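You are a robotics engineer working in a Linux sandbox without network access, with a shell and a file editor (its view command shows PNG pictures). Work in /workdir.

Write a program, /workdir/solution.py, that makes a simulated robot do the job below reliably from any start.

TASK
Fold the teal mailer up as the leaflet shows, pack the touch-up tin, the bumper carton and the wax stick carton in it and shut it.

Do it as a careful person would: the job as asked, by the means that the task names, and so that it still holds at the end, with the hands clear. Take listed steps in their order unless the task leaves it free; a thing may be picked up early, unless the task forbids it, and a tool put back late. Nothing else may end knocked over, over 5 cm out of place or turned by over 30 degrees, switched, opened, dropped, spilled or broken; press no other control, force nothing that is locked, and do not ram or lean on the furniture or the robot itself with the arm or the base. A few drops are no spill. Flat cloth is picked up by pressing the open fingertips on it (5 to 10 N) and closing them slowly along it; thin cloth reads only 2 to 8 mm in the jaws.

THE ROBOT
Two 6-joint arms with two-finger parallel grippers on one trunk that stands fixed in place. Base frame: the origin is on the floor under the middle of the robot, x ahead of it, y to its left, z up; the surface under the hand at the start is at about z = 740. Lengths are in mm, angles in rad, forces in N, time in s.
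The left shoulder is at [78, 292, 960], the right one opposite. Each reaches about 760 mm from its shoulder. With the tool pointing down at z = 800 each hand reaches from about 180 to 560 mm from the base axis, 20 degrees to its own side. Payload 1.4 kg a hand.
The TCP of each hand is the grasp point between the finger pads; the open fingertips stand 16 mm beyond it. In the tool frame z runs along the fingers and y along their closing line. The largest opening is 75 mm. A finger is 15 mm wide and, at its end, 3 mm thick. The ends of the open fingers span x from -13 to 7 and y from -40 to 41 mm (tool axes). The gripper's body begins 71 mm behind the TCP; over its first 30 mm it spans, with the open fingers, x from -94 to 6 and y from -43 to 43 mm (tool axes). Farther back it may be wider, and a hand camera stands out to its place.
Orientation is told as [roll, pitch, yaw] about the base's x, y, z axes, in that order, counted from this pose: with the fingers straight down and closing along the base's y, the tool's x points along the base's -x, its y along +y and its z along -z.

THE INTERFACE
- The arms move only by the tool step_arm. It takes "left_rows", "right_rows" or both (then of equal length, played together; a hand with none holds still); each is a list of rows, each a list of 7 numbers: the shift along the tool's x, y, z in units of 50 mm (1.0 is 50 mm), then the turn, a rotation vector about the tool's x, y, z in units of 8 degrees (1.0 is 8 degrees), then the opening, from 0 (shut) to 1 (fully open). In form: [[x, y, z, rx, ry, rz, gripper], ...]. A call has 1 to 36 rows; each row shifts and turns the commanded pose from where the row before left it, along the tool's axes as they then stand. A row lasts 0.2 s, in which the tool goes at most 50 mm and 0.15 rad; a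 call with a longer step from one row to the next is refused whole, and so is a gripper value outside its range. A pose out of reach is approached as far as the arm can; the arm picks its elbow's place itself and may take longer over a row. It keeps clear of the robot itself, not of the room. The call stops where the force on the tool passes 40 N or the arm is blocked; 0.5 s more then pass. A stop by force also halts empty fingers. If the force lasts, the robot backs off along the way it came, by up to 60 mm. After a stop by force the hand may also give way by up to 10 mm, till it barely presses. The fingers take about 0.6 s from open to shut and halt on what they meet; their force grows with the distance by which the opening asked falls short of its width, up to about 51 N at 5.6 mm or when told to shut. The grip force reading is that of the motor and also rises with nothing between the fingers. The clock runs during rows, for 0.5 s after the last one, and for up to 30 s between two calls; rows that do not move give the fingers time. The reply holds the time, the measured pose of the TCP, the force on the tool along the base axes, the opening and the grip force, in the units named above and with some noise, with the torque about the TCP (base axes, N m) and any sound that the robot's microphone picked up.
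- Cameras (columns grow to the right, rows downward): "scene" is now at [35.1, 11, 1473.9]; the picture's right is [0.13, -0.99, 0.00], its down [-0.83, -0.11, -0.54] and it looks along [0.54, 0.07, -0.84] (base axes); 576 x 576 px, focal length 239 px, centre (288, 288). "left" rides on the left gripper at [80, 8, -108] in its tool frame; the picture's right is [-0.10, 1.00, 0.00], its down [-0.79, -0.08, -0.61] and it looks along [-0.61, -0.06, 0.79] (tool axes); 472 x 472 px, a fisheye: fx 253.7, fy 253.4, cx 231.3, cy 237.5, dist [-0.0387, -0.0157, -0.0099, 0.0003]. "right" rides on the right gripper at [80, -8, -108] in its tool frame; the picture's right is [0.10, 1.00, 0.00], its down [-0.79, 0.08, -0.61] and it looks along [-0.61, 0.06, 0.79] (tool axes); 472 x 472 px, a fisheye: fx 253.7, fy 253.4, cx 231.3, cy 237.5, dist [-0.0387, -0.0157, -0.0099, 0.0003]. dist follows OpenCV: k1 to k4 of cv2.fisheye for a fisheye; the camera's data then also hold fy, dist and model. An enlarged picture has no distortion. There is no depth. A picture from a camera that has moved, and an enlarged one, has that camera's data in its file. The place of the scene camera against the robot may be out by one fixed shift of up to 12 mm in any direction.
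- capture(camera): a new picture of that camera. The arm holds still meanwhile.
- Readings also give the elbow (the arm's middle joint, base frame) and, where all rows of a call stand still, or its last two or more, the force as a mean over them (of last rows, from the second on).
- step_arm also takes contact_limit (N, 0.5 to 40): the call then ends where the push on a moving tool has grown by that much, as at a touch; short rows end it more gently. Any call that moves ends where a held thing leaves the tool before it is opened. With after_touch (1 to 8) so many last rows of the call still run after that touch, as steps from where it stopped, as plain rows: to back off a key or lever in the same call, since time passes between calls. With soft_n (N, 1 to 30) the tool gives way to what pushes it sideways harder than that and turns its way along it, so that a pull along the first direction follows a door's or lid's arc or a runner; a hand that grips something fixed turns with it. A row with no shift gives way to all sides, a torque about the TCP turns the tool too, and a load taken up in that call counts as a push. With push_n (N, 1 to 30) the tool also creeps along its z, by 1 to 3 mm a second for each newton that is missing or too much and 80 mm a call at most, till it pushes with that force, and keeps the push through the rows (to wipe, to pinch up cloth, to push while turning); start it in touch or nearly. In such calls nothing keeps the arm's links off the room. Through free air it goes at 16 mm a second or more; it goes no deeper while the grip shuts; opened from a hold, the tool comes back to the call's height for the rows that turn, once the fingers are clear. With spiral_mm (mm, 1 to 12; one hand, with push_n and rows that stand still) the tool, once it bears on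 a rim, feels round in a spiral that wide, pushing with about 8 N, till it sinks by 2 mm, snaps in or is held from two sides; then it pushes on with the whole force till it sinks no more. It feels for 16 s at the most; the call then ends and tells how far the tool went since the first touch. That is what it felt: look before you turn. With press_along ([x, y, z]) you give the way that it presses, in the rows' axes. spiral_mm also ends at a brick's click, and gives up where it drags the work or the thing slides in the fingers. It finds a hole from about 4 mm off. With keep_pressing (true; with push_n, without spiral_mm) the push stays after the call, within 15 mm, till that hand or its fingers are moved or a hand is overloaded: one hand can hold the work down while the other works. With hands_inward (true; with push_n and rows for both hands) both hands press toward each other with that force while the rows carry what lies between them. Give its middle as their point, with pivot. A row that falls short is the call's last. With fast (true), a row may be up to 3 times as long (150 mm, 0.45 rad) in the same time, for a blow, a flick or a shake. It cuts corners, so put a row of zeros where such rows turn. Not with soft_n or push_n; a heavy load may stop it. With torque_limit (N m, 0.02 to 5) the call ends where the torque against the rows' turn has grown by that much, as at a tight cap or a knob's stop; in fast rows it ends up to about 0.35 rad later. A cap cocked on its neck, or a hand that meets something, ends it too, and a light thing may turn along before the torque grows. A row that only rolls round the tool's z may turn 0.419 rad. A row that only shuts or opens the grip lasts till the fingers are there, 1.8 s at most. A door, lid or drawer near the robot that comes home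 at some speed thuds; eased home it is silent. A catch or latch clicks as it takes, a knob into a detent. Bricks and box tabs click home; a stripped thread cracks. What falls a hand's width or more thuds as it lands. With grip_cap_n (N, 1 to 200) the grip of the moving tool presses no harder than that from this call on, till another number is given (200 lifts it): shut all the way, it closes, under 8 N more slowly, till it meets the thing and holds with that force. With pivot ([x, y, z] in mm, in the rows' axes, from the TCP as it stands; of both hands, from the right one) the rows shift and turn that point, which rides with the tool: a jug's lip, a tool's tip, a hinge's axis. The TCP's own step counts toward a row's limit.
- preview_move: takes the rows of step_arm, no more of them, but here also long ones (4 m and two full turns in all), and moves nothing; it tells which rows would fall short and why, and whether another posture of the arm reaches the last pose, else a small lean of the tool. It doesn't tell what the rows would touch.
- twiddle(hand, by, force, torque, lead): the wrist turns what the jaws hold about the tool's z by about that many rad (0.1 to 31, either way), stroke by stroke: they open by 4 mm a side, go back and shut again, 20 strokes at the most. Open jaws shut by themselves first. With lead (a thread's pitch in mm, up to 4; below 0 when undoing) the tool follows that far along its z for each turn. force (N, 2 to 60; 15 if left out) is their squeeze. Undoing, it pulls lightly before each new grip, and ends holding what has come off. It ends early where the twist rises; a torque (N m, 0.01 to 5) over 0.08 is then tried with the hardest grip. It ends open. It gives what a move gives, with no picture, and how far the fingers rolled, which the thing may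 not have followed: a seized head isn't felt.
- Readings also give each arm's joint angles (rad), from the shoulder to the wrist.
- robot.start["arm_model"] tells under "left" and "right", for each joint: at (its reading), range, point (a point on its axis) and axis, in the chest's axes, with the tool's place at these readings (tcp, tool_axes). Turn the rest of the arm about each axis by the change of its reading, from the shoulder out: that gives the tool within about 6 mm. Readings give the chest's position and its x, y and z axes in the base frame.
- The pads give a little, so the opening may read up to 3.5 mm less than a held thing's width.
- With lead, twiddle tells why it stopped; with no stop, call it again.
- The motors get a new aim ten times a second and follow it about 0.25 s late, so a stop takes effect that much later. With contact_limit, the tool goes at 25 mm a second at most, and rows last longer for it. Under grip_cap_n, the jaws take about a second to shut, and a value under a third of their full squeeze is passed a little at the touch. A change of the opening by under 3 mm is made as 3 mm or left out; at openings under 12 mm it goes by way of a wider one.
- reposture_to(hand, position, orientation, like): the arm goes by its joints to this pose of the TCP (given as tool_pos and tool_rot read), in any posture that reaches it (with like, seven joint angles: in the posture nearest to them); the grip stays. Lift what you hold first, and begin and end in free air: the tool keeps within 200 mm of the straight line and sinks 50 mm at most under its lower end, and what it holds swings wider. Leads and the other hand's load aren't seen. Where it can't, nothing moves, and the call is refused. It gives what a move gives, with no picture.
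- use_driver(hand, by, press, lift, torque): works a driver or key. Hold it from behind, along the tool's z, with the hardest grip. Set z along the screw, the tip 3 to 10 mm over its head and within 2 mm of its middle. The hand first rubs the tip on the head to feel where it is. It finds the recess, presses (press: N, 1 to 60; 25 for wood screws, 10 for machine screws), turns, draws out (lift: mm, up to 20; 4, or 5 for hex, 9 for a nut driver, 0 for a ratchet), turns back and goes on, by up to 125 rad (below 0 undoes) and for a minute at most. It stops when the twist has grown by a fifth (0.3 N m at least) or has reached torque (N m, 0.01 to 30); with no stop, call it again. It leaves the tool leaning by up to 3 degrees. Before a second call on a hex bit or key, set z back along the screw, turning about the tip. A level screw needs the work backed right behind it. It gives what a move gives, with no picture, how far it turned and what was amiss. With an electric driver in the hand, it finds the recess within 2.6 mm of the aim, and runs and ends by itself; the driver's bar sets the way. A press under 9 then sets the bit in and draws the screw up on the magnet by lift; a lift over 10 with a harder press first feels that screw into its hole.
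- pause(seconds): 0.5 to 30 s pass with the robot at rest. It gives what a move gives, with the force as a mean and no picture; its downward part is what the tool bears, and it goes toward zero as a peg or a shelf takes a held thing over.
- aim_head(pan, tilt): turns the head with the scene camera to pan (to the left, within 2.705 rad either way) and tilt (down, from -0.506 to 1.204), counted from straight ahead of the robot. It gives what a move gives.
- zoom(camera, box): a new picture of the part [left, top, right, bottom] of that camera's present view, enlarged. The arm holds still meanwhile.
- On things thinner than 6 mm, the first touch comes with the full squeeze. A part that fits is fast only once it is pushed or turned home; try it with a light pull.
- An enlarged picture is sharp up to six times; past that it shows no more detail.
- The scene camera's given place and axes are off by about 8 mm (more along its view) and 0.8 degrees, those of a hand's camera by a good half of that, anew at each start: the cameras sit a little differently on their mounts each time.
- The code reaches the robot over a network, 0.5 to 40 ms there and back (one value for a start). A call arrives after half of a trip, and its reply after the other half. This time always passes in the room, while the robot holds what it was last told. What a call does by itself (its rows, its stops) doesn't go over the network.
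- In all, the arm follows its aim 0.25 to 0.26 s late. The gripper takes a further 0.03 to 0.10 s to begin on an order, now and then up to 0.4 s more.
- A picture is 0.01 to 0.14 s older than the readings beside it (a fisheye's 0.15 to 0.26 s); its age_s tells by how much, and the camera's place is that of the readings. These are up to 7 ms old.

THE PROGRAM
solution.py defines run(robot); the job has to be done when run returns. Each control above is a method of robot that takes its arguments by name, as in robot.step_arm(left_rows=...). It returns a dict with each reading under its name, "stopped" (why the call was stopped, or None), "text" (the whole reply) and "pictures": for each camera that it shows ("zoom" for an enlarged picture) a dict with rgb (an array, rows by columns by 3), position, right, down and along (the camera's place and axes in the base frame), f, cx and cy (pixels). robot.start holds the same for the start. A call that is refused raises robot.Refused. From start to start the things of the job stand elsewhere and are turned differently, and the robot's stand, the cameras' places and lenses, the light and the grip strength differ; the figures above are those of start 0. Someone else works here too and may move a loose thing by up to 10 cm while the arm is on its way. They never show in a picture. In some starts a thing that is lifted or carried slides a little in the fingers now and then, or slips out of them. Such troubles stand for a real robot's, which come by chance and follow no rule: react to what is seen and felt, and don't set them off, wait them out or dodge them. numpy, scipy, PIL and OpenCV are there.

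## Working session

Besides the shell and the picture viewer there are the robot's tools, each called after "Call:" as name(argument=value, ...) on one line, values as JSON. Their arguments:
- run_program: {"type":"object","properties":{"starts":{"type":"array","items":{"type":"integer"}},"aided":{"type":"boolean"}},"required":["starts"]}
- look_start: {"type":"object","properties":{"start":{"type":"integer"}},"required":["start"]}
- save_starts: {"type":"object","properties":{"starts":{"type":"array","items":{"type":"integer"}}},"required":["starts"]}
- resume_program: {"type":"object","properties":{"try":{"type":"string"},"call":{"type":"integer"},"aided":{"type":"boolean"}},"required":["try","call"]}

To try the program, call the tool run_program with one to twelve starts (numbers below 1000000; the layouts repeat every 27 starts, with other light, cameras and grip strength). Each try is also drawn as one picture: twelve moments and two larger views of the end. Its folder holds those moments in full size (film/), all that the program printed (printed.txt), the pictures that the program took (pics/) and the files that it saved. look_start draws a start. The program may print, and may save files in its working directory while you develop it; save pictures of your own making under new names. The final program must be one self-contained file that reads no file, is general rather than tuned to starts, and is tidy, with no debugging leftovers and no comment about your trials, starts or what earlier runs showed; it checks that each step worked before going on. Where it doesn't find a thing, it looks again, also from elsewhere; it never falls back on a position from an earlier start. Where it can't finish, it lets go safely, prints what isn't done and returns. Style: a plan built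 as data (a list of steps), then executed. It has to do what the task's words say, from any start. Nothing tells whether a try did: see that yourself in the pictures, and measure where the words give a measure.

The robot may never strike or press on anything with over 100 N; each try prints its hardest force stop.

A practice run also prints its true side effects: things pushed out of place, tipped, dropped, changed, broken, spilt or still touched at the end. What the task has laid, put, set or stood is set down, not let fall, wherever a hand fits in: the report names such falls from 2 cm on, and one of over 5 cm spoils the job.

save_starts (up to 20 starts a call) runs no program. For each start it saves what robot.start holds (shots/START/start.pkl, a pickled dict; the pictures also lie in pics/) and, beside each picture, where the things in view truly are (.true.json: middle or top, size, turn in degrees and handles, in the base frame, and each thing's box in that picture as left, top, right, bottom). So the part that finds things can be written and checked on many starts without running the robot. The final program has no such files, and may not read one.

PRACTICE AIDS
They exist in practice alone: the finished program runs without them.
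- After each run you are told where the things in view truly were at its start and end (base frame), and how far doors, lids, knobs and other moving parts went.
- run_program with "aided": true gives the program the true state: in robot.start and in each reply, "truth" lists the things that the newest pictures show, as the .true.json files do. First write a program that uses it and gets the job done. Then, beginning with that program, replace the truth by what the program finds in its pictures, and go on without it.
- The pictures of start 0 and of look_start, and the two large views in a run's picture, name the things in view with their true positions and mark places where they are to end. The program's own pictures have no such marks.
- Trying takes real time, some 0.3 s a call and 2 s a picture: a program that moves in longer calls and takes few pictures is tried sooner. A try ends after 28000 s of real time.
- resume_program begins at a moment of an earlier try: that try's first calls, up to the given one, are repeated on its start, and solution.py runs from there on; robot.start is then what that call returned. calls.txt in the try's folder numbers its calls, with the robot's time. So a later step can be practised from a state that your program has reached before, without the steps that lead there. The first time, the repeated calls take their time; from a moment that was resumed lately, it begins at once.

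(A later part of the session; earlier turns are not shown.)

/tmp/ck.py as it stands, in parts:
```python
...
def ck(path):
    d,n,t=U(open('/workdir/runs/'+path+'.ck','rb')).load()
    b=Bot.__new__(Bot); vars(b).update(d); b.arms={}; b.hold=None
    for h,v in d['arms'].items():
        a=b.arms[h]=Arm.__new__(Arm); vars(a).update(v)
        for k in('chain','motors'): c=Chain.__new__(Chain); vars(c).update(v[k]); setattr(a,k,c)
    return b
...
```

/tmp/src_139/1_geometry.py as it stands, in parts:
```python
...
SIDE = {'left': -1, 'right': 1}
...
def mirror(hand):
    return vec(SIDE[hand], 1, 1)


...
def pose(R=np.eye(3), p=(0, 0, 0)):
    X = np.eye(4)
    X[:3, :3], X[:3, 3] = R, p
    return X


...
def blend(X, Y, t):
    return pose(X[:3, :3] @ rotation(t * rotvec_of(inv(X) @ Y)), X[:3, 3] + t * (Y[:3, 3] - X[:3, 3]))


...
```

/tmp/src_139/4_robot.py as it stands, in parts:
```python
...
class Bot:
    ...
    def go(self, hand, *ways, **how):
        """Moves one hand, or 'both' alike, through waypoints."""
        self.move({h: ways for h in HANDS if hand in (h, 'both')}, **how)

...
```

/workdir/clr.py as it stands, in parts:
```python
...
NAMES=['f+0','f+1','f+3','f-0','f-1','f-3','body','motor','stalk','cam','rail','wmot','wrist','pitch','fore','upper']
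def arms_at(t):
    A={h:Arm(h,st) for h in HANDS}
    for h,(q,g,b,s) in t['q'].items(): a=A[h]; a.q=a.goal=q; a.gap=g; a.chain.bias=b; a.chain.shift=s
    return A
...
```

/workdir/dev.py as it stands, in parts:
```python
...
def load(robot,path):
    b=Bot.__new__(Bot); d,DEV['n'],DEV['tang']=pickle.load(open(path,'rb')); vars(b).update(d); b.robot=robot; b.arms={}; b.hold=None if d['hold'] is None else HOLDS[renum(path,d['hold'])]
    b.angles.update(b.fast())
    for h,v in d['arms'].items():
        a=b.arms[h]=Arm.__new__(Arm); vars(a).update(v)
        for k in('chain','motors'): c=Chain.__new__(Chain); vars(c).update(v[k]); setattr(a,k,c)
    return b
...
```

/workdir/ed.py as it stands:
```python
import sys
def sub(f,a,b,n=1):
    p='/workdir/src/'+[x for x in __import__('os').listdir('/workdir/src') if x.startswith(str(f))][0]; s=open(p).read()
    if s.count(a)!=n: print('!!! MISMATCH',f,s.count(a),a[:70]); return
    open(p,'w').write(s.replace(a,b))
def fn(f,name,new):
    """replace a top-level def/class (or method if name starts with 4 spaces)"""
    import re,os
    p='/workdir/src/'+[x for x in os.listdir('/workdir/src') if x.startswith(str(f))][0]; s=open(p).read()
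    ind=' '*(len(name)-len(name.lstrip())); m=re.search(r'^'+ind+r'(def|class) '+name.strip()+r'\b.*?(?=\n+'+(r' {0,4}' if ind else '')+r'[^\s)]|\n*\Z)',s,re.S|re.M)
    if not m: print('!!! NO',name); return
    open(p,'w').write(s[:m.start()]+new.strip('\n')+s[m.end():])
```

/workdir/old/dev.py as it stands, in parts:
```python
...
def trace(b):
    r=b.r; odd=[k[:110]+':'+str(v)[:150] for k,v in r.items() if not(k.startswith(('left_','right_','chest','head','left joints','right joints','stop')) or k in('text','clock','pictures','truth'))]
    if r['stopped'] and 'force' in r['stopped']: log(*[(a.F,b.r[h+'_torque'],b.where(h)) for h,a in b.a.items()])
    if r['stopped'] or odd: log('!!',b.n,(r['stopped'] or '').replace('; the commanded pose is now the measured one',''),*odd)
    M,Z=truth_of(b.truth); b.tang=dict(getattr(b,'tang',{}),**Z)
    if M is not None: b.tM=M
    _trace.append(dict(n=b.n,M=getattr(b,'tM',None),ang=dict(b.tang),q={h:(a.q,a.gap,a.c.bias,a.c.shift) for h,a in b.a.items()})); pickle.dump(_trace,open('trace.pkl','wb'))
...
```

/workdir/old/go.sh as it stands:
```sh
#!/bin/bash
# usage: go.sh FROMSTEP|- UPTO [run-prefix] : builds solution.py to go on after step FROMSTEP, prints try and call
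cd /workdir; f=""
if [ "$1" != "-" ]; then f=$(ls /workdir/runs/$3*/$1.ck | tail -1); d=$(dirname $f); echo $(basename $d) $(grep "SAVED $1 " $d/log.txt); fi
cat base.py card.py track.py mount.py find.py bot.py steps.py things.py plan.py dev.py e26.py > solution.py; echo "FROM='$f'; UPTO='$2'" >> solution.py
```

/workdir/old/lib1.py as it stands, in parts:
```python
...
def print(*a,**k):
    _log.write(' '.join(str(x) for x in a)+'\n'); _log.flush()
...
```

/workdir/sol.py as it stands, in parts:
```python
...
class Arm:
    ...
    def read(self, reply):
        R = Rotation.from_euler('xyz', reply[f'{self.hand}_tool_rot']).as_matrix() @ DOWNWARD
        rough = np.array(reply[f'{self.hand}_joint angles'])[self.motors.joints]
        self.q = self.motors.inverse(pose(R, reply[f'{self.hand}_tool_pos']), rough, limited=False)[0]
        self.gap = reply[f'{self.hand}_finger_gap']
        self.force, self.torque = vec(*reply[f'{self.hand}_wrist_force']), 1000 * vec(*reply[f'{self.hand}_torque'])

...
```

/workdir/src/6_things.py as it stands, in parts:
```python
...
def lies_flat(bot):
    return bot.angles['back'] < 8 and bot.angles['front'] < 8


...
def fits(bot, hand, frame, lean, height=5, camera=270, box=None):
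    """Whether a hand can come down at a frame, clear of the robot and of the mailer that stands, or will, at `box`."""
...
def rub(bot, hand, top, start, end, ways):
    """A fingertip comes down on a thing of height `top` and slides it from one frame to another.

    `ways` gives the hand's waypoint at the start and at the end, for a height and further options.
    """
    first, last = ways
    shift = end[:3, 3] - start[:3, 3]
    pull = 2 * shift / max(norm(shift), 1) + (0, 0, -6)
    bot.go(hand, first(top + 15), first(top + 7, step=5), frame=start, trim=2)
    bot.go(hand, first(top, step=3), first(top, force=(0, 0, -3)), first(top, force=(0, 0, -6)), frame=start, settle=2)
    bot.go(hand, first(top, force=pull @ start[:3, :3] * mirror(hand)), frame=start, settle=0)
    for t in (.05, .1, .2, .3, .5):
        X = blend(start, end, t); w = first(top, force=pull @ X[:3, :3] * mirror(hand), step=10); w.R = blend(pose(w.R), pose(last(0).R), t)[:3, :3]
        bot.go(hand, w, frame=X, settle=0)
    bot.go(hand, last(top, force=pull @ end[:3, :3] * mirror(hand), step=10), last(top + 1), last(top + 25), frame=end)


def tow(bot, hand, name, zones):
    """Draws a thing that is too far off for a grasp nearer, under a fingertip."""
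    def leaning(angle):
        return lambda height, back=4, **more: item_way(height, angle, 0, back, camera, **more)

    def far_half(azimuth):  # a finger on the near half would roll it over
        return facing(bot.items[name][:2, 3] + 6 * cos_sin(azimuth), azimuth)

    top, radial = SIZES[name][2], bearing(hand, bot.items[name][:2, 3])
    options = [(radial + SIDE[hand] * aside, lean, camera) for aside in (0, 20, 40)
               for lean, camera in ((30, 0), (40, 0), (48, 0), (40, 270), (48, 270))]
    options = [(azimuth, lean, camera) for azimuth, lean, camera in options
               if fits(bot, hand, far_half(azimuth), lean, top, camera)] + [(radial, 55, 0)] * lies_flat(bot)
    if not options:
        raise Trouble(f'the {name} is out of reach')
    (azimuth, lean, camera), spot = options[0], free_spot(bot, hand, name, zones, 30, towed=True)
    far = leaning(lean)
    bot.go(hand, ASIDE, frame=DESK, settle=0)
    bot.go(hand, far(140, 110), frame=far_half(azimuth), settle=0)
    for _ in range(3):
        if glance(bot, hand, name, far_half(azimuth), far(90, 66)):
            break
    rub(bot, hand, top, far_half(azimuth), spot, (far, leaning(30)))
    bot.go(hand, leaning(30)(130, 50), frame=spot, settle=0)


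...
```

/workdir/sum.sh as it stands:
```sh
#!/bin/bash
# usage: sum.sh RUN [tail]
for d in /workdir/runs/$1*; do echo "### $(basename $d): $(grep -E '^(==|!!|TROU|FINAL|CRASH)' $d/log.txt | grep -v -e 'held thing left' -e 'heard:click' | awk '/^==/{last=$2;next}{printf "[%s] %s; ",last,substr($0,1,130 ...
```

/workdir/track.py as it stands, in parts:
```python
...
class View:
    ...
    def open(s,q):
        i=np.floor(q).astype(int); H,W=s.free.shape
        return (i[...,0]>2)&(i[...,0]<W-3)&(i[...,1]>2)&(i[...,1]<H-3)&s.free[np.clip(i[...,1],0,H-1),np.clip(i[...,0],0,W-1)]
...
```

Call:
run_program(starts=[109,136,163,125], aided=true)

```text
start 109: the program ran to its end; ended at 230 s after 156 calls; force stops 0; side effects: none; picture: runs/140_start109/film.png
truly, at the start (base frame, mm): teal mailer middle [461.0, 11.0, 741.0], turned -57.0 degrees; touch-up tin middle [534.0, 298.0, 751.0], turned -71.0 degrees; teal mailer inside top [464.0, 14.0, 743.0], turned -57.0 degrees; bumper carton middle [467.0, -381.0, 750.0], turned 167.0 degrees; wax stick carton middle [714.0, -113.0, 749.0], turned 85.0 degrees; teal mailer left front ear middle [318.0, 67.0, 741.0], turned to -0.0 degrees (shut 90.0, open 0.0); teal mailer left wall top middle [365.0, 159.0, 741.0], turned to 0.0 degrees (shut 90.0, open 0.0); teal mailer left inner wall middle [345.0, 190.0, 741.0], turned to 0.0 degrees (shut 90.0, open 0.0); teal mailer left outer wall middle [386.0, 127.0, 741.0], turned to -0.0 degrees (shut 90.0, open 0.0); teal mailer right front ear middle [454.0, -142.0, 741.0], turned to -0.0 degrees (shut 90.0, open 0.0); teal mailer front wall middle [385.0, -38.0, 741.0], turned to 0.0 degrees (shut 90.0, open 0.0); teal mailer left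 back ear middle [468.0, 165.0, 741.0], turned to 0.0 degrees (shut 90.0, open 0.0); teal mailer right outer wall middle [536.0, -104.0, 741.0], turned to -0.0 degrees (shut 90.0, open 0.0); teal mailer right wall top middle [557.0, -136.0, 741.0], turned to 0.0 degrees (shut 90.0, open 0.0); teal mailer right inner wall middle [577.0, -167.0, 741.0], turned to 0.0 degrees (shut 90.0, open 0.0); teal mailer back wall middle [537.0, 61.0, 741.0], turned to -0.0 degrees (shut 90.0, open 0.0)
truly, at the end (base frame, mm): teal mailer middle [318.0, 0.0, 742.0], turned -87.0 degrees; touch-up tin middle [527.0, 376.0, 751.0], turned -70.0 degrees; teal mailer inside top [322.0, 0.0, 743.0], turned -87.0 degrees; bumper carton middle [485.0, -414.0, 750.0], turned 165.0 degrees; wax stick carton middle [371.0, -451.0, 749.0], turned -27.0 degrees; teal mailer left inner wall middle [309.0, 213.0, 742.0], turned to -0.0 degrees (shut 90.0, open 0.0); teal mailer left wall top middle [310.0, 176.0, 742.0], turned to 0.4 degrees (shut 90.0, open 0.0); teal mailer right wall top middle [326.0, -175.0, 742.0], turned to 0.6 degrees (shut 90.0, open 0.0); teal mailer right inner wall middle [328.0, -213.0, 742.0], turned to 0.0 degrees (shut 90.0, open 0.0); teal mailer right front ear middle [234.0, -129.0, 742.0], turned to 0.0 degrees (shut 90.0, open 0.0); teal mailer left outer wall middle [312.0, 138.0, 741.0], turned to -0.0 degrees (shut 90.0, open 0.0); teal mailer left front ear middle [223.0, 121.0, 742.0], turned to 0.0 degrees (shut 90.0, open 0.0); teal mailer right outer wall middle [324.0, -138.0, 741.0], turned to -0.0 degrees (shut 90.0, open 0.0); teal mailer left back ear middle [402.0, 129.0, 742.0], turned to 0.0 degrees (shut 90.0, open 0.0); teal mailer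 right back ear middle [413.0, -121.0, 742.0], turned to 0.0 degrees (shut 90.0, open 0.0); teal mailer front wall middle [227.0, -4.0, 742.0], turned to 0.0 degrees (shut 90.0, open 0.0)
truly, parts that move: teal mailer left front ear turns from 90 (shut) to 0 (open) degrees: -0 at the start, -0 to -0 on the way, 0 at the end; teal mailer left wall top turns from 90 (shut) to 0 (open) degrees: 0 at the start, 0 to 0.4 on the way, 0.4 at the end; teal mailer left inner wall turns from 90 (shut) to 0 (open) degrees: 0 at the start, 0 to 0 on the way, -0 at the end; teal mailer left outer wall turns from 90 (shut) to 0 (open) degrees: -0 at the start, -0 to -0 on the way, -0 at the end; teal mailer right front ear turns from 90 (shut) to 0 (open) degrees: -0 at the start, -0 to -0 on the way, 0 at the end; teal mailer front wall turns from 90 (shut) to 0 (open) degrees: 0 at the start, 0 to 0 on the way, 0 at the end; teal mailer left back ear turns from 90 (shut) to 0 (open) degrees: 0 at the start, 0 to 0 on the way, 0 at the end; teal mailer right outer wall turns from 90 (shut) to 0 (open) degrees: -0 at the start, -0.1 to -0 on the way, -0 at the end

start 136: the program ran to its end; ended at 230 s after 152 calls; force stops 0; side effects: none; picture: runs/140_start136/film.png
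truly, at the start (base frame, mm): teal mailer middle [461.0, 11.0, 741.0], turned -57.0 degrees; touch-up tin middle [534.0, 298.0, 751.0], turned -71.0 degrees; teal mailer inside top [464.0, 14.0, 743.0], turned -57.0 degrees; bumper carton middle [467.0, -381.0, 750.0], turned 167.0 degrees; wax stick carton middle [714.0, -113.0, 749.0], turned 85.0 degrees; teal mailer left front ear middle [318.0, 67.0, 741.0], turned to -0.0 degrees (shut 90.0, open 0.0); teal mailer left outer wall middle [386.0, 127.0, 741.0], turned to -0.0 degrees (shut 90.0, open 0.0); teal mailer left wall top middle [365.0, 159.0, 741.0], turned to 0.0 degrees (shut 90.0, open 0.0); teal mailer left inner wall middle [345.0, 190.0, 741.0], turned to 0.0 degrees (shut 90.0, open 0.0); teal mailer right front ear middle [454.0, -142.0, 741.0], turned to -0.0 degrees (shut 90.0, open 0.0); teal mailer front wall middle [385.0, -38.0, 741.0], turned to 0.0 degrees (shut 90.0, open 0.0); teal mailer left back ear middle [468.0, 165.0, 741.0], turned to 0.0 degrees (shut 90.0, open 0.0); teal mailer right outer wall middle [536.0, -104.0, 741.0], turned to -0.0 degrees (shut 90.0, open 0.0); teal mailer right wall top middle [557.0, -136.0, 741.0], turned to 0.0 degrees (shut 90.0, open 0.0); teal mailer back wall middle [537.0, 61.0, 741.0], turned to -0.0 degrees (shut 90.0, open 0.0); teal mailer right inner wall middle [577.0, -167.0, 741.0], turned to 0.0 degrees (shut 90.0, open 0.0)
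truly, at the end (base frame, mm): teal mailer middle [320.0, -1.0, 741.0], turned -87.0 degrees; touch-up tin middle [570.0, 317.0, 751.0], turned -69.0 degrees; teal mailer inside top [324.0, -1.0, 743.0], turned -87.0 degrees; bumper carton middle [507.0, -397.0, 750.0], turned 169.0 degrees; wax stick carton middle [371.0, -454.0, 749.0], turned -27.0 degrees; teal mailer left inner wall middle [310.0, 212.0, 742.0], turned to -0.0 degrees (shut 90.0, open 0.0); teal mailer left wall top middle [311.0, 175.0, 742.0], turned to 0.4 degrees (shut 90.0, open 0.0); teal mailer right inner wall middle [331.0, -214.0, 742.0], turned to -0.0 degrees (shut 90.0, open 0.0); teal mailer right wall top middle [329.0, -177.0, 742.0], turned to 0.5 degrees (shut 90.0, open 0.0); teal mailer right front ear middle [237.0, -130.0, 741.0], turned to 0.0 degrees (shut 90.0, open 0.0); teal mailer left outer wall middle [313.0, 137.0, 741.0], turned to -0.0 degrees (shut 90.0, open 0.0); teal mailer left front ear middle [224.0, 119.0, 741.0], turned to 0.0 degrees (shut 90.0, open 0.0); teal mailer right outer wall middle [327.0, -139.0, 742.0], turned to 0.0 degrees (shut 90.0, open 0.0); teal mailer left back ear middle [403.0, 129.0, 742.0], turned to 0.1 degrees (shut 90.0, open 0.0); teal mailer right back ear middle [416.0, -121.0, 742.0], turned to 0.0 degrees (shut 90.0, open 0.0); teal mailer front wall middle [230.0, -6.0, 741.0], turned to -0.0 degrees (shut 90.0, open 0.0)
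truly, parts that move: teal mailer left front ear turns from 90 (shut) to 0 (open) degrees: -0 at the start, -0 to -0 on the way, 0 at the end; teal mailer left outer wall turns from 90 (shut) to 0 (open) degrees: -0 at the start, -0 to -0 on the way, -0 at the end; teal mailer left wall top turns from 90 (shut) to 0 (open) degrees: 0 at the start, 0 to 0.4 on the way, 0.4 at the end; teal mailer left inner wall turns from 90 (shut) to 0 (open) degrees: 0 at the start, 0 to 0 on the way, -0 at the end; teal mailer right front ear turns from 90 (shut) to 0 (open) degrees: -0 at the start, -0 to -0 on the way, 0 at the end; teal mailer front wall turns from 90 (shut) to 0 (open) degrees: 0 at the start, 0 to 0.1 on the way, -0 at the end; teal mailer left back ear turns from 90 (shut) to 0 (open) degrees: 0 at the start, 0 to 0.1 on the way, 0.1 at the end; teal mailer right outer wall turns from 90 (shut) to 0 (open) degrees: -0 at the start, -0 to -0 on the way, 0 at the end

start 163: the program ran to its end; ended at 131 s after 93 calls; force stops 0; side effects: kit wax is still touched; picture: runs/140_start163/film.png
truly, at the start (base frame, mm): teal mailer middle [461.0, 11.0, 741.0], turned -57.0 degrees; touch-up tin middle [534.0, 298.0, 751.0], turned -71.0 degrees; teal mailer inside top [464.0, 14.0, 743.0], turned -57.0 degrees; bumper carton middle [467.0, -381.0, 750.0], turned 167.0 degrees; wax stick carton middle [714.0, -113.0, 749.0], turned 85.0 degrees; teal mailer left front ear middle [318.0, 67.0, 741.0], turned to -0.0 degrees (shut 90.0, open 0.0); teal mailer left outer wall middle [386.0, 127.0, 741.0], turned to -0.0 degrees (shut 90.0, open 0.0); teal mailer left wall top middle [365.0, 159.0, 741.0], turned to 0.0 degrees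 (shut 90.0, open 0.0); teal mailer left inner wall middle [345.0, 190.0, 741.0], turned to 0.0 degrees (shut 90.0, open 0.0); teal mailer right front ear middle [454.0, -142.0, 741.0], turned to -0.0 degrees (shut 90.0, open 0.0); teal mailer front wall middle [385.0, -38.0, 741.0], turned to 0.0 degrees (shut 90.0, open 0.0); teal mailer left back ear middle [468.0, 165.0, 741.0], turned to 0.0 degrees (shut 90.0, open 0.0); teal mailer right outer wall middle [536.0, -104.0, 741.0], turned to -0.0 degrees (shut 90.0, open 0.0); teal mailer right wall top middle [557.0, -136.0, 741.0], turned to 0.0 degrees (shut 90.0, open 0.0); teal mailer back wall middle [537.0, 61.0, 741.0], turned to -0.0 degrees (shut 90.0, open 0.0); teal mailer right inner wall middle [577.0, -167.0, 741.0], turned to 0.0 degrees (shut 90.0, open 0.0)
truly, at the end (base frame, mm): teal mailer middle [320.0, 0.0, 742.0], turned -88.0 degrees; touch-up tin middle [565.0, 317.0, 751.0], turned -69.0 degrees; teal mailer inside top [324.0, 0.0, 743.0], turned -88.0 degrees; bumper carton middle [485.0, -417.0, 750.0], turned 166.0 degrees; wax stick carton middle [715.0, -113.0, 749.0], turned 84.0 degrees; teal mailer tuck flap middle [586.0, 11.0, 741.0], turned to 0.0 degrees (shut 90.0, open 0.0); teal mailer right lid wing middle [505.0, -110.0, 742.0], turned to 0.0 degrees (shut 90.0, open 0.0); leaflet middle [915.0, 31.0, 873.0], turned -89.0 degrees; teal mailer lid middle [500.0, 8.0, 741.0], turned to 0.0 degrees (shut 90.0, open 0.0); teal mailer right back ear middle [415.0, -121.0, 742.0], turned to 0.0 degrees (shut 90.0, open 0.0); teal mailer left lid wing middle [495.0, 125.0, 742.0], turned to 0.0 degrees (shut 90.0, open 0.0); teal mailer left inner wall middle [310.0, 213.0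, 742.0], turned to -0.0 degrees (shut 90.0, open 0.0); teal mailer back wall middle [411.0, 4.0, 741.0], turned to 0.0 degrees (shut 90.0, open 0.0); teal mailer left wall top middle [312.0, 176.0, 742.0], turned to 0.4 degrees (shut 90.0, open 0.0); teal mailer left front ear middle [225.0, 121.0, 742.0], turned to 0.0 degrees (shut 90.0, open 0.0); teal mailer left outer wall middle [314.0, 138.0, 741.0], turned to -0.0 degrees (shut 90.0, open 0.0)
truly, parts that move: teal mailer left front ear turns from 90 (shut) to 0 (open) degrees: -0 at the start, -0 to -0 on the way, 0 at the end; teal mailer left outer wall turns from 90 (shut) to 0 (open) degrees: -0 at the start, -0 to -0 on the way, -0 at the end; teal mailer left wall top turns from 90 (shut) to 0 (open) degrees: 0 at the start, 0 to 0.4 on the way, 0.4 at the end; teal mailer left inner wall turns from 90 (shut) to 0 (open) degrees: 0 at the start, 0 to 0 on the way, -0 at the end; teal mailer right front ear turns from 90 (shut) to 0 (open) degrees: -0 at the start, -0 to 0.1 on the way, 0.1 at the end; teal mailer front wall turns from 90 (shut) to 0 (open) degrees: 0 at the start, 0 to 0.1 on the way, -0 at the end; teal mailer left back ear turns from 90 (shut) to 0 (open) degrees: 0 at the start, 0 to 0 on the way, 0 at the end; teal mailer right outer wall turns from 90 (shut) to 0 (open) degrees: -0 at the start, -0.1 to -0 on the way, -0 at the end

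start 125: the program ran to its end; ended at 133 s after 92 calls; force stops 0; side effects: none; picture: runs/140_start125/film.png
truly, at the start (base frame, mm): teal mailer middle [399.0, -69.0, 741.0], turned -78.0 degrees; touch-up tin middle [659.0, 185.0, 751.0], turned -17.0 degrees; teal mailer inside top [403.0, -68.0, 743.0], turned -78.0 degrees; bumper carton middle [330.0, -364.0, 750.0], turned -5.0 degrees; wax stick carton middle [627.0, -228.0, 749.0], turned 156.0 degrees; teal mailer left front ear middle [286.0, 35.0, 741.0], turned to -0.0 degrees (shut 90.0, open 0.0); teal mailer right front ear middle [337.0, -210.0, 741.0], turned to -0.0 degrees (shut 90.0, open 0.0); teal mailer left outer wall middle [371.0, 66.0, 741.0], turned to -0.0 degrees (shut 90.0, open 0.0); teal mailer front wall middle [310.0, -87.0, 741.0], turned to 0.0 degrees (shut 90.0, open 0.0); teal mailer left wall top middle [363.0, 103.0, 741.0], turned to 0.0 degrees (shut 90.0, open 0.0); teal mailer left inner wall middle [356.0, 140.0, 741.0], turned to 0.0 degrees (shut 90.0, open 0.0); teal mailer right outer wall middle [427.0, -204.0, 741.0], turned to -0.0 degrees (shut 90.0, open 0.0); teal mailer right wall top middle [435.0, -241.0, 741.0], turned to 0.0 degrees (shut 90.0, open 0.0); teal mailer left back ear middle [461.0, 72.0, 741.0], turned to 0.0 degrees (shut 90.0, open 0.0); teal mailer right inner wall middle [443.0, -277.0, 741.0], turned to 0.0 degrees (shut 90.0, open 0.0); teal mailer back wall middle [488.0, -50.0, 741.0], turned to -0.0 degrees (shut 90.0, open 0.0)
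truly, at the end (base frame, mm): teal mailer middle [308.0, 1.0, 742.0], turned -88.0 degrees; touch-up tin middle [575.0, 281.0, 751.0], turned -7.0 degrees; teal mailer inside top [312.0, 2.0, 743.0], turned -88.0 degrees; bumper carton middle [368.0, -449.0, 750.0], turned -26.0 degrees; wax stick carton middle [584.0, -269.0, 749.0], turned -177.0 degrees; teal mailer left inner wall middle [302.0, 215.0, 742.0], turned to 0.2 degrees (shut 90.0, open 0.0); teal mailer left wall top middle [303.0, 177.0, 742.0], turned to 0.6 degrees (shut 90.0, open 0.0); teal mailer right inner wall middle [314.0, -212.0, 742.0], turned to 0.0 degrees (shut 90.0, open 0.0); teal mailer right wall top middle [313.0, -174.0, 742.0], turned to 0.4 degrees (shut 90.0, open 0.0); teal mailer left outer wall middle [304.0, 139.0, 742.0], turned to -0.0 degrees (shut 90.0, open 0.0); teal mailer right outer wall middle [312.0, -136.0, 742.0], turned to -0.0 degrees (shut 90.0, open 0.0); teal mailer right front ear middle [222.0, -126.0, 742.0], turned to 0.0 degrees (shut 90.0, open 0.0); teal mailer left front ear middle [215.0, 124.0, 742.0], turned to 0.0 degrees (shut 90.0, open 0.0); teal mailer left back ear middle [394.0, 129.0, 742.0], turned to 0.0 degrees (shut 90.0, open 0.0); teal mailer right back ear middle [401.0, -121.0, 742.0], turned to 0.0 degrees (shut 90.0, open 0.0); teal mailer front wall middle [217.0, -1.0, 742.0], turned to 0.1 degrees (shut 90.0, open 0.0)
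truly, parts that move: teal mailer left front ear turns from 90 (shut) to 0 (open) degrees: -0 at the start, -0 to -0 on the way, 0 at the end; teal mailer right front ear turns from 90 (shut) to 0 (open) degrees: -0 at the start, -0 to -0 on the way, 0 at the end; teal mailer left outer wall turns from 90 (shut) to 0 (open) degrees: -0 at the start, -0.1 to -0 on the way, -0 at the end; teal mailer front wall turns from 90 (shut) to 0 (open) degrees: 0 at the start, 0 to 0.1 on the way, 0.1 at the end; teal mailer left wall top turns from 90 (shut) to 0 (open) degrees: 0 at the start, -0.2 to 0.6 on the way, 0.6 at the end; teal mailer left inner wall turns from 90 (shut) to 0 (open) degrees: 0 at the start, 0 to 0.3 on the way, 0.2 at the end; teal mailer right outer wall turns from 90 (shut) to 0 (open) degrees: -0 at the start, -0 to -0 on the way, -0 at the end; teal mailer right wall top turns from 90 (shut) to 0 (open) degrees: 0 at the start, 0 to 0.4 on the way, 0.4 at the end
```

```bash
cd /workdir && ./sum.sh 140; for d in runs/140_*; do echo $d; grep -E 'rub:|tow:|find wax|pick:12|set_down:6' $d/log.txt  ; done | cut -c1-150
```

```text
### 140_start109: last: 1
### 140_start125: last: 1
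### 140_start136: last: 1
### 140_start163: [1] !! 93 stopped in row 1 (right hand): the arm was blocked (hand on something outside); [1] TROUBLE 1 a hand was held up; last: 1
runs/140_start109
[8] find wax (array([ 719.9, -116. ]), 87) [714, -113, 749]85
[56] pick:12 tou[490,345,751]-74 | l [348,496,5] e[-1,1,0] g52
[60] set_down:6  | l [383,533,5] e[2,-1,1] g74
[73] pick:12  | r [387,475,6] e[-2,4,1] g44
[77] set_down:6 bum[485,-414,750]165 | r [423,493,7] e[2,-1,3] g65
[83] tow:17  | r [431,212,208] e[1,2,-2] g75
[84] tow:18  | r [141,622,139] e[-2,-2,-1] g0
[86] find wax (array([ 718.4, -114.3]), 83) [714, -113, 749]85
[89] rub:8  | r [116,725,26] e[4,0,0] g0
[90] rub:9 wax[715,-113,750]84t3 | r [115,727,21] e[3,3,2] g0
[91] rub:10 wax[715,-113,750]84t2 | r [116,727,21] e[3,3,2] g0
[92] rub:13 wax[713,-114,749]84 | r [134,706,22] e[6,0,3] g0
[93] rub:13 wax[706,-116,761]87t26 | r [153,686,19] e[10,-2,0] g0
[94] rub:13 wax[716,-119,749]85 | r [174,646,3] e[0,-7,-16] g0
[95] rub:13  | r [201,608,2] e[-4,-10,-17] g0
[96] rub:13  | r [263,534,1] e[-3,-13,-18] g0
[97] rub:14  | r [418,380,49] e[-2,10,5] g0
[98] tow:23  | r [404,333,134] e[0,5,4] g0
[106] find wax (array([ 719. , -125.8]), 85) [716, -119, 749]85
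[108] tow:17  | r [431,210,212] e[1,0,2] g75
[109] tow:18  | r [152,620,140] e[1,-2,0] g0
[111] find wax (array([ 719.9, -120.8]), 84) [716, -119, 749]85
[114] rub:8  | r [123,726,25] e[3,1,-1] g0
[115] rub:9  | r [122,727,22] e[2,2,3] g0
[116] rub:10  | r [123,728,21] e[3,2,2] g0
[117] rub:13 wax[700,-132,749]83 | r [136,711,23] e[2,3,4] g0
[118] rub:13 wax[682,-146,749]82 | r [150,693,22] e[1,3,3] g0
[119] rub:13 wax[644,-175,749]78 | r [181,655,22] e[1,1,3] g0
[120] rub:13 wax[610,-202,749]74 | r [209,621,21] e[-1,2,2] g0
[121] rub:13 wax[539,-262,749]67 | r [270,550,20] e[1,2,1] g0
[122] rub:14 wax[358,-409,749]49 | r [423,376,51] e[3,6,7] g0
[123] tow:23  | r [406,336,138] e[3,9,8] g0
[131] find wax (array([ 358.4, -414.4]), 49) [358, -409, 749]49
[135] find wax (array([ 356. , -416.5]), -131) [358, -409, 749]49
[137] find wax (array([ 356.7, -416.1]), 49) [358, -409, 749]49
[140] pick:12 wax[358,-408,750]49 | r [416,357,4] e[3,-2,-1] g27
[144] set_down:6 wax[371,-451,749]-27 | r [461,375,5] e[0,1,1] g48
[147] find wax (array([ 374.4, -461.4]), 152) [371, -451, 749]-27
[156] find wax (array([ 369.5, -455.6]), 155) [371, -451, 749]-27
runs/140_start125
[8] find wax (array([ 627.4, -238.7]), 154) [627, -228, 749]156
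[42] pick:12 bum[330,-364,750]-4 | r [373,334,4] e[2,2,-1] g44
[46] set_down:6 bum[368,-449,750]-26 | r [462,369,6] e[0,-4,2] g65
[59] pick:12 tou[659,187,751]-17 | l [186,679,6] e[3,1,1] g52
[63] set_down:6 tou[575,281,751]-7 | l [282,594,5] e[2,0,1] g74
[71] find wax (array([ 630.5, -241.5]), 155) [627, -228, 749]156
[73] find wax (array([ 631. , -241.7]), 155) [627, -228, 749]156
[76] pick:12 wax[626,-229,750]156 | r [242,633,5] e[-1,-1,0] g28
[80] set_down:6 wax[584,-269,749]-177 | r [281,591,2] e[1,-3,-2] g48
[83] find wax (array([ 588.5, -281. ]), -179) [584, -269, 749]-177
[92] find wax (array([ 584.1, -278.5]), 3) [584, -269, 749]-177
runs/140_start136
[8] find wax (array([ 722.8, -110.6]), 86) [714, -113, 749]85
[52] pick:12 tou[533,299,751]-71 | l [302,537,4] e[-1,-2,-1] g52
[56] set_down:6  | l [322,573,4] e[2,-1,0] g74
[69] pick:12 bum[467,-380,750]168 | r [383,472,5] e[-2,0,0] g44
[73] set_down:6  | r [402,513,6] e[1,-1,2] g65
[79] tow:17  | r [432,214,209] e[2,4,-1] g74
[80] tow:18  | r [139,624,139] e[1,-2,-1] g0
[82] find wax (array([ 716.7, -113.6]), -97) [714, -113, 749]85
[85] rub:8  | r [114,722,22] e[2,-1,-4] g0
[86] rub:9 wax[714,-113,749]84 | r [113,725,19] e[1,3,0] g0
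[87] rub:10  | r [113,725,19] e[1,3,0] g0
[88] rub:13 wax[712,-115,749]84 | r [134,705,21] e[6,0,2] g0
[89] rub:13 wax[712,-115,749]85 | r [154,679,2] e[11,-9,-17] g0
[90] rub:13  | r [176,642,2] e[2,-10,-17] g0
[91] rub:13  | r [203,605,1] e[-1,-12,-18] g0
[92] rub:13  | r [263,531,0] e[-3,-15,-19] g0
[93] rub:14  | r [419,378,49] e[-1,8,5] g0
[94] tow:23  | r [403,337,139] e[0,10,9] g0
[102] find wax (array([ 715.6, -121.1]), 86) [712, -115, 749]85
[104] tow:17  | r [433,209,211] e[3,-1,1] g75
[105] tow:18  | r [148,618,140] e[1,-1,0] g0
[107] find wax (array([ 715.5, -116. ]), 83) [712, -115, 749]85
[110] rub:8  | r [117,719,27] e[2,-2,1] g0
[111] rub:9 wax[714,-114,749]84 | r [114,724,20] e[0,2,1] g0
[112] rub:10  | r [115,724,20] e[1,2,1] g0
[113] rub:13 wax[695,-129,749]83 | r [132,705,21] e[2,1,2] g0
[114] rub:13 wax[677,-144,749]82 | r [147,687,21] e[2,1,2] g0
[115] rub:13 wax[642,-173,749]78 | r [176,652,21] e[1,1,2] g0
[116] rub:13 wax[605,-204,749]75 | r [208,615,20] e[2,0,1] g0
[117] rub:13 wax[536,-262,749]67 | r [269,545,19] e[1,0,0] g0
[118] rub:14 wax[359,-410,749]49 | r [423,375,50] e[3,5,6] g0
[119] tow:23  | r [407,337,138] e[4,10,8] g0
[127] find wax (array([ 359.5, -415.3]), 50) [359, -410, 749]49
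[131] find wax (array([ 357.6, -416.6]), 48) [359, -410, 749]49
[133] find wax (array([ 356.5, -416.3]), 50) [359, -410, 749]49
[136] pick:12 wax[358,-409,750]50 | r [412,359,5] e[-1,0,0] g27
[140] set_down:6 wax[371,-454,749]-27 | r [461,374,4] e[-1,0,0] g48
[143] find wax (array([ 374.7, -462.1]), 152) [371, -454, 749]-27
[152] find wax (array([ 371.2, -458.2]), 154) [371, -454, 749]-27
runs/140_start163
[8] find wax (array([ 722.4, -113.1]), 87) [714, -113, 749]85
[58] pick:12 bum[466,-382,750]168 | r [385,473,4] e[-1,1,-1] g44
[62] set_down:6  | r [423,492,5] e[2,-2,1] g65
[75] pick:12 tou[534,301,751]-72 | l [303,541,6] e[0,0,1] g52
[79] set_down:6  | l [322,573,6] e[2,-1,2] g74
[85] tow:17  | r [429,206,209] e[-1,-4,-1] g75
[86] tow:18  | r [137,626,139] e[-3,0,-1] g0
[88] find wax (array([ 717. , -113.4]), 84) [714, -113, 749]85
[91] rub:8  | r [113,721,26] e[1,-2,0] g0
[92] rub:9 wax[715,-113,750]84t1 | r [110,727,20] e[-2,4,1] g0
[93] rub:10 wax[715,-113,749]84 | r [110,729,23] e[0,0,0] g0
```

```bash
cd /workdir && cat /tmp/ck.py; cat clr.py | head -40; sed -n '/def follow/,/def parts_at/p' src/4_robot.py
```

```text
import sys; sys.path.insert(0,'/workdir')
from clr import *
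import pickle
np.set_printoptions(precision=1,suppress=True,linewidth=200)
class U(pickle.Unpickler):
    def find_class(s,m,n):
        import sol
        return getattr(sol,n) if hasattr(sol,n) and not m.startswith('numpy') else super().find_class(m,n)
def ck(path):
    d,n,t=U(open('/workdir/runs/'+path+'.ck','rb')).load()
    b=Bot.__new__(Bot); vars(b).update(d); b.arms={}; b.hold=None
    for h,v in d['arms'].items():
        a=b.arms[h]=Arm.__new__(Arm); vars(a).update(v)
        for k in('chain','motors'): c=Chain.__new__(Chain); vars(c).update(v[k]); setattr(a,k,c)
    return b
def probe(b,h,way,k=2,ang=None):
    a=b.arms[h]; X,tip,_=way.of(h); q,err=a.chain.inverse(b.mailer@X@pose(p=-tip),a.home,tip)
    P={nm:apply(b.mailer@X,CORNERS[nm]) for nm,X in fold(ang or b.angles).items()}
    parts=sum(a.parts(q,way.gap if way.gap is not None else 0),[])
    return np.round(np.degrees(q)).astype(int).tolist(),round(err,1),sorted((round(dist(x,y)),NAMES[i],nm) for i,x in enumerate(parts) for nm,y in P.items())[:k]
import sys,pickle,numpy as np
from sol import *
from scipy.optimize import minimize, linprog, nnls
np.set_printoptions(precision=2,suppress=True,linewidth=170)
st=pickle.load(open('shots/0/start.pkl','rb'))
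def dist(A,B):
    D=(A[:,None]-B[None]).reshape(-1,3); w,_=nnls(np.vstack([D.T,1e3*np.ones(len(D))]),np.r_[0,0,0,1e3]); return norm(w@D/w.sum())
NAMES=['f+0','f+1','f+3','f-0','f-1','f-3','body','motor','stalk','cam','rail','wmot','wrist','pitch','fore','upper']
def arms_at(t):
    A={h:Arm(h,st) for h in HANDS}
    for h,(q,g,b,s) in t['q'].items(): a=A[h]; a.q=a.goal=q; a.gap=g; a.chain.bias=b; a.chain.shift=s
    return A
def clear(A,k=3):
    L,R=(sum(A[h].parts(),[]) for h in HANDS)
    return sorted((round(dist(a,b)),NAMES[i],NAMES[j]) for i,a in enumerate(L) for j,b in enumerate(R))[:k]
if __name__=='__main__':
  for spec in sys.argv[1:]:
    d,n=spec.split(':'); T=pickle.load(open(f'runs/{d}/trace.pkl','rb')); t=[t for t in T if t['n']<=int(n)][-1]; A=arms_at(t)
    print(spec,clear(A),'L',A['left'].q,'R',A['right'].q)
  print(A['right'].chain.limits.T)
    def follow(self, X):
        """Takes a pose as the new goal and gives its command."""
        before, self.goal = self.goal, self.chain.inverse(X, self.goal, self.tip)[0]
        (low, high), lead = self.lag(), self.lead + 8 * (self.goal - before)
        self.lead = np.where(self.goal > before, np.minimum(lead, high), np.maximum(lead, low))
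        return self.command()

    def trim(self):
        """Gives a command that makes up for what the joints still miss of their goal."""
        error, (low, high) = self.goal - self.q, self.lag()
        lead = np.select([error > .0012, error < -.0012],
                         [np.maximum(self.lead + error, high), np.minimum(self.lead + error, low)], self.lead)
        self.lead = np.clip(lead, 2 * low, 2 * high)
        return self.command()

    def halt(self):
        """Takes the place where the arm has stopped as its goal."""
        self.goal, self.load = self.q, np.zeros(3)
        self.lead = self.motors.inverse(self.sent, self.q, limited=False)[0] - self.q

    def parts(self, q=None, gap=None):
        """The arm as convex bodies: those that its own camera sees, and the others, with the upper arm last."""
        X, J, points = self.chain.forward(self.q if q is None else q)
        seen, unseen = ([apply(X, part) for part in parts]
                        for parts in hand_parts(self.hand, self.gap if gap is None else gap))
        wrist, pitch_axis, yaw_axis = apply(X, (-43.5, 0, -185)), J[3:, 3], J[3:, 4]
        out = yaw_axis * np.sign((wrist - points[3]) @ yaw_axis)
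        return seen, unseen + [cylinder(wrist + 32 * out, wrist + 92 * out, 36) + 6 * X[:3, 2],
                               cylinder(wrist - 45 * out, wrist + 45 * out, 25),
                               cylinder(points[3] - 33 * pitch_axis, points[3] + 33 * pitch_axis, 33),
                               cylinder(points[2], points[3], 30), cylinder(points[1], points[2], 35)]

    def parts_at(self, way, frame):
```

```bash
cd /workdir && cat src/*.py > sol.py; cat > /tmp/a.py <<'E'
exec(open('/tmp/ck.py').read())
for spec in ('140_start109:90','140_start109:92','140_start109:93','140_start109:115','140_start109:117','140_start163:92','140_start163:93','140_start136:87','140_start136:112'):
    d,n=spec.split(':'); T=pickle.load(open(f'runs/{d}/trace.pkl','rb')); t=[t for t in T if t['n']<=int(n)][-1]; A=arms_at(t); a=A['right']
    parts=sum(a.parts(),[]); X=a.now
    print(spec,np.degrees(a.q),'bias',np.degrees(a.chain.bias),'lean',round(np.degrees(np.arccos(-X[2,2]))),sorted((round(p[:,2].min()-740),NAMES[i]) for i,p in enumerate(parts))[:6], {k:v for k,v in t.items() if k in('f','force')})
print(t.keys(), np.degrees(a.chain.limits.T))
E
python3 /tmp/a.py; sed -n '88,94p' runs/140_start163/calls.txt | cut -c1-200; grep -n "93" runs/140_start163/log.txt | grep '!!'
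```

```text
140_start109:90 [ 20.6  75.9  50.1   6.9  94.2 -87. ] bias [-0.1 -0.5  0.3 -1.6 -0.3  0.3] lean 49 [(19, 'f+0'), (21, 'f-0'), (42, 'f+1'), (44, 'body'), (50, 'f-1'), (51, 'f+3')] {}
140_start109:92 [ 20.2  69.6  62.3   2.2  95.7 -85.3] bias [-0.1 -0.5  0.3 -1.6 -0.3  0.3] lean 48 [(20, 'f+0'), (22, 'f-0'), (44, 'f+1'), (46, 'body'), (52, 'f-1'), (53, 'f+3')] {}
140_start109:93 [ 19.6  65.2  70.6   0.4  97.2 -84.5] bias [-0.1 -0.5  0.3 -1.6 -0.3  0.3] lean 46 [(17, 'f+0'), (19, 'f-0'), (42, 'f+1'), (46, 'body'), (50, 'f-1'), (52, 'f+3')] {}
140_start109:115 [ 19.9  83.3  29.3  27.6  93.5 -86. ] bias [-0.  -0.4  0.1 -1.6 -0.2  0.2] lean 42 [(20, 'f+0'), (22, 'f-0'), (48, 'f+1'), (55, 'f-1'), (56, 'body'), (60, 'f+3')] {}
140_start109:117 [ 19.5  75.3  44.6  21.8  94.2 -84.8] bias [-0.  -0.4  0.1 -1.6 -0.2  0.2] lean 40 [(21, 'f+0'), (23, 'f-0'), (50, 'f+1'), (56, 'f-1'), (59, 'body'), (63, 'f+3')] {}
140_start163:92 [ 20.7  75.5  51.4   5.6  93.3 -86.8] bias [ 0.1 -0.5  0.4 -1.2  0.   0.8] lean 49 [(18, 'f+0'), (20, 'f-0'), (41, 'f+1'), (43, 'body'), (49, 'f-1'), (50, 'f+3')] {}
140_start163:93 [ 20.7  75.6  50.9   5.5  93.6 -86.9] bias [ 0.1 -0.5  0.4 -1.2  0.   0.8] lean 49 [(21, 'f+0'), (23, 'f-0'), (44, 'f+1'), (45, 'body'), (52, 'f+3'), (52, 'f-1')] {}
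140_start136:87 [ 20.5  75.2  51.5   6.4  93.7 -87.7] bias [ 0.1 -0.5  0.5 -1.7 -0.2  0.8] lean 49 [(17, 'f+0'), (19, 'f-0'), (41, 'f+1'), (43, 'body'), (48, 'f-1'), (50, 'f+3')] {}
140_start136:112 [ 20.4  83.6  28.2  29.3  93.7 -85.8] bias [ 0.1 -0.4  0.3 -1.6 -0.2  0.8] lean 41 [(18, 'f+0'), (20, 'f-0'), (47, 'f+1'), (53, 'f-1'), (55, 'body'), (60, 'f+3')] {}
dict_keys(['n', 'M', 'ang', 'q']) [[-148.  -88.    2.  -88.    2. -118.]
 [ 173.  118.  175.   88.  178.  118.]]
88 124.1 s capture
89 126.2 s step_arm
90 127.1 s step_arm
91 128.0 s step_arm
92 129.9 s step_arm
93 131.1 s step_arm
93:!! 93 stopped in row 1 (right hand): the arm was blocked (hand on something outside)
```

```bash
cd /workdir && cat > /tmp/e.py <<'E'
from ed import *
sub(6, '''    for t in (.05, .1, .2, .3, .5):
        X = blend(start, end, t); w = first(top, force=pull @ X[:3, :3] * mirror(hand), step=10); w.R = blend(pose(w.R), pose(last(0).R), t)[:3, :3]
        bot.go(hand, w, frame=X, settle=0)
''', '')
sub(6, '''    options = [(radial + SIDE[hand] * aside, lean, camera) for aside in (0, 20, 40)
               for lean, camera in ((30, 0), (40, 0), (48, 0), (40, 270), (48, 270))]
    options = [(azimuth, lean, camera) for azimuth, lean, camera in options
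               if fits(bot, hand, far_half(azimuth), lean, top, camera)] + [(radial, 55, 0)] * lies_flat(bot)
''', '''    options = [(radial + SIDE[hand] * aside, lean, camera) for aside in (0, 20, 40) for camera in (0, 270)
               for lean in (30, 40, 46) if fits(bot, hand, far_half(radial + SIDE[hand] * aside), lean, top, camera)]
    if lies_flat(bot):  # leaning further, the fingertip slides off
        options = [option for option in options if option[1] <= 40] + [(radial, 40, 0)]
''')
E
PYTHONPATH=/workdir python3 /tmp/e.py; ./go.sh - 1; cat go.sh; grep -n "def " dev.py
```

```text
#!/bin/bash
# usage: go.sh FROMSTEP|- UPTO [run-prefix] [shake list] : builds solution.py to go on after step number FROMSTEP, prints try and call; go.sh final
cd /workdir; f=""; cat src/*.py > solution.py; [ "$1" = final ] && exit
if [ "$1" != "-" ]; then f=$(ls /workdir/runs/$3*/$1.ck | tail -1); d=$(dirname $f); echo $(basename $d) $(grep "SAVED $1 " $d/log.txt | tail -1); fi
cat dev.py >> solution.py; echo "FROM='$f'; UPTO=$2; SHAKE=[$4]" >> solution.py
8:def log(*a): _log.write(' '.join(str(x) for x in a)+'\n'); _log.flush()
9:def abbr(k): return ''.join(w[0] for w in k.split()) if ' ' in k else k
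10:def short(name): return name.replace('teal mailer ','').replace('wall top','top').replace(' wall','').replace('lid wing','wing').replace(' flap','')
12:    def __init__(s,r): s._r=r; s.start=r.start; s.Refused=r.Refused; s.note(r.start)
13:    def note(s,r):
18:    def __getattr__(s,k):
19:        def call(**a):
25:def caller():
29:def news():
35:def wrapped(owner,name):
36:    def deco(new):
38:        def _w(*a,**k): return new(old,*a,**k)
42:def _(old,b,paths,**k):
50:def _(old,*a): DEV['fit']=old(*a); return DEV['fit']
51:def overlay(v,G,ang):
57:def _(old,b,h,v,*a,**k):
63:def _(old,v,name,near=None):
68:def _(old,v,M,name):
71:def _(old,views,M,ang,cs):
76:def _(old,b): log('RECOVER'); old(b); log('recovered',*[f"{abbr(c)}:{b.angles[c]:.0f}/{x:.0f}" for c,x in DEV['tang'].items() if c in PANELS and abs(b.angles[c]-x)>4])
78:def _(old,b,h):
81:def _(old,b,*a,**k):
86:exec(open('/workdir/src/7_plan.py').read().split('def execute')[1].split('\n\n\n')[0].join(['def execute','']).replace('(bot, plan):','(bot, plan, first):').replace('= 0, -1, Counter()','= first, first - 1, Counter()'))
90:def _(old,b,step):
103:def renum(path,i): return i+(i>=16 and int(path.split('/')[-2][:3])<134)
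104:def load(robot,path):
112:def _(old,robot):
```

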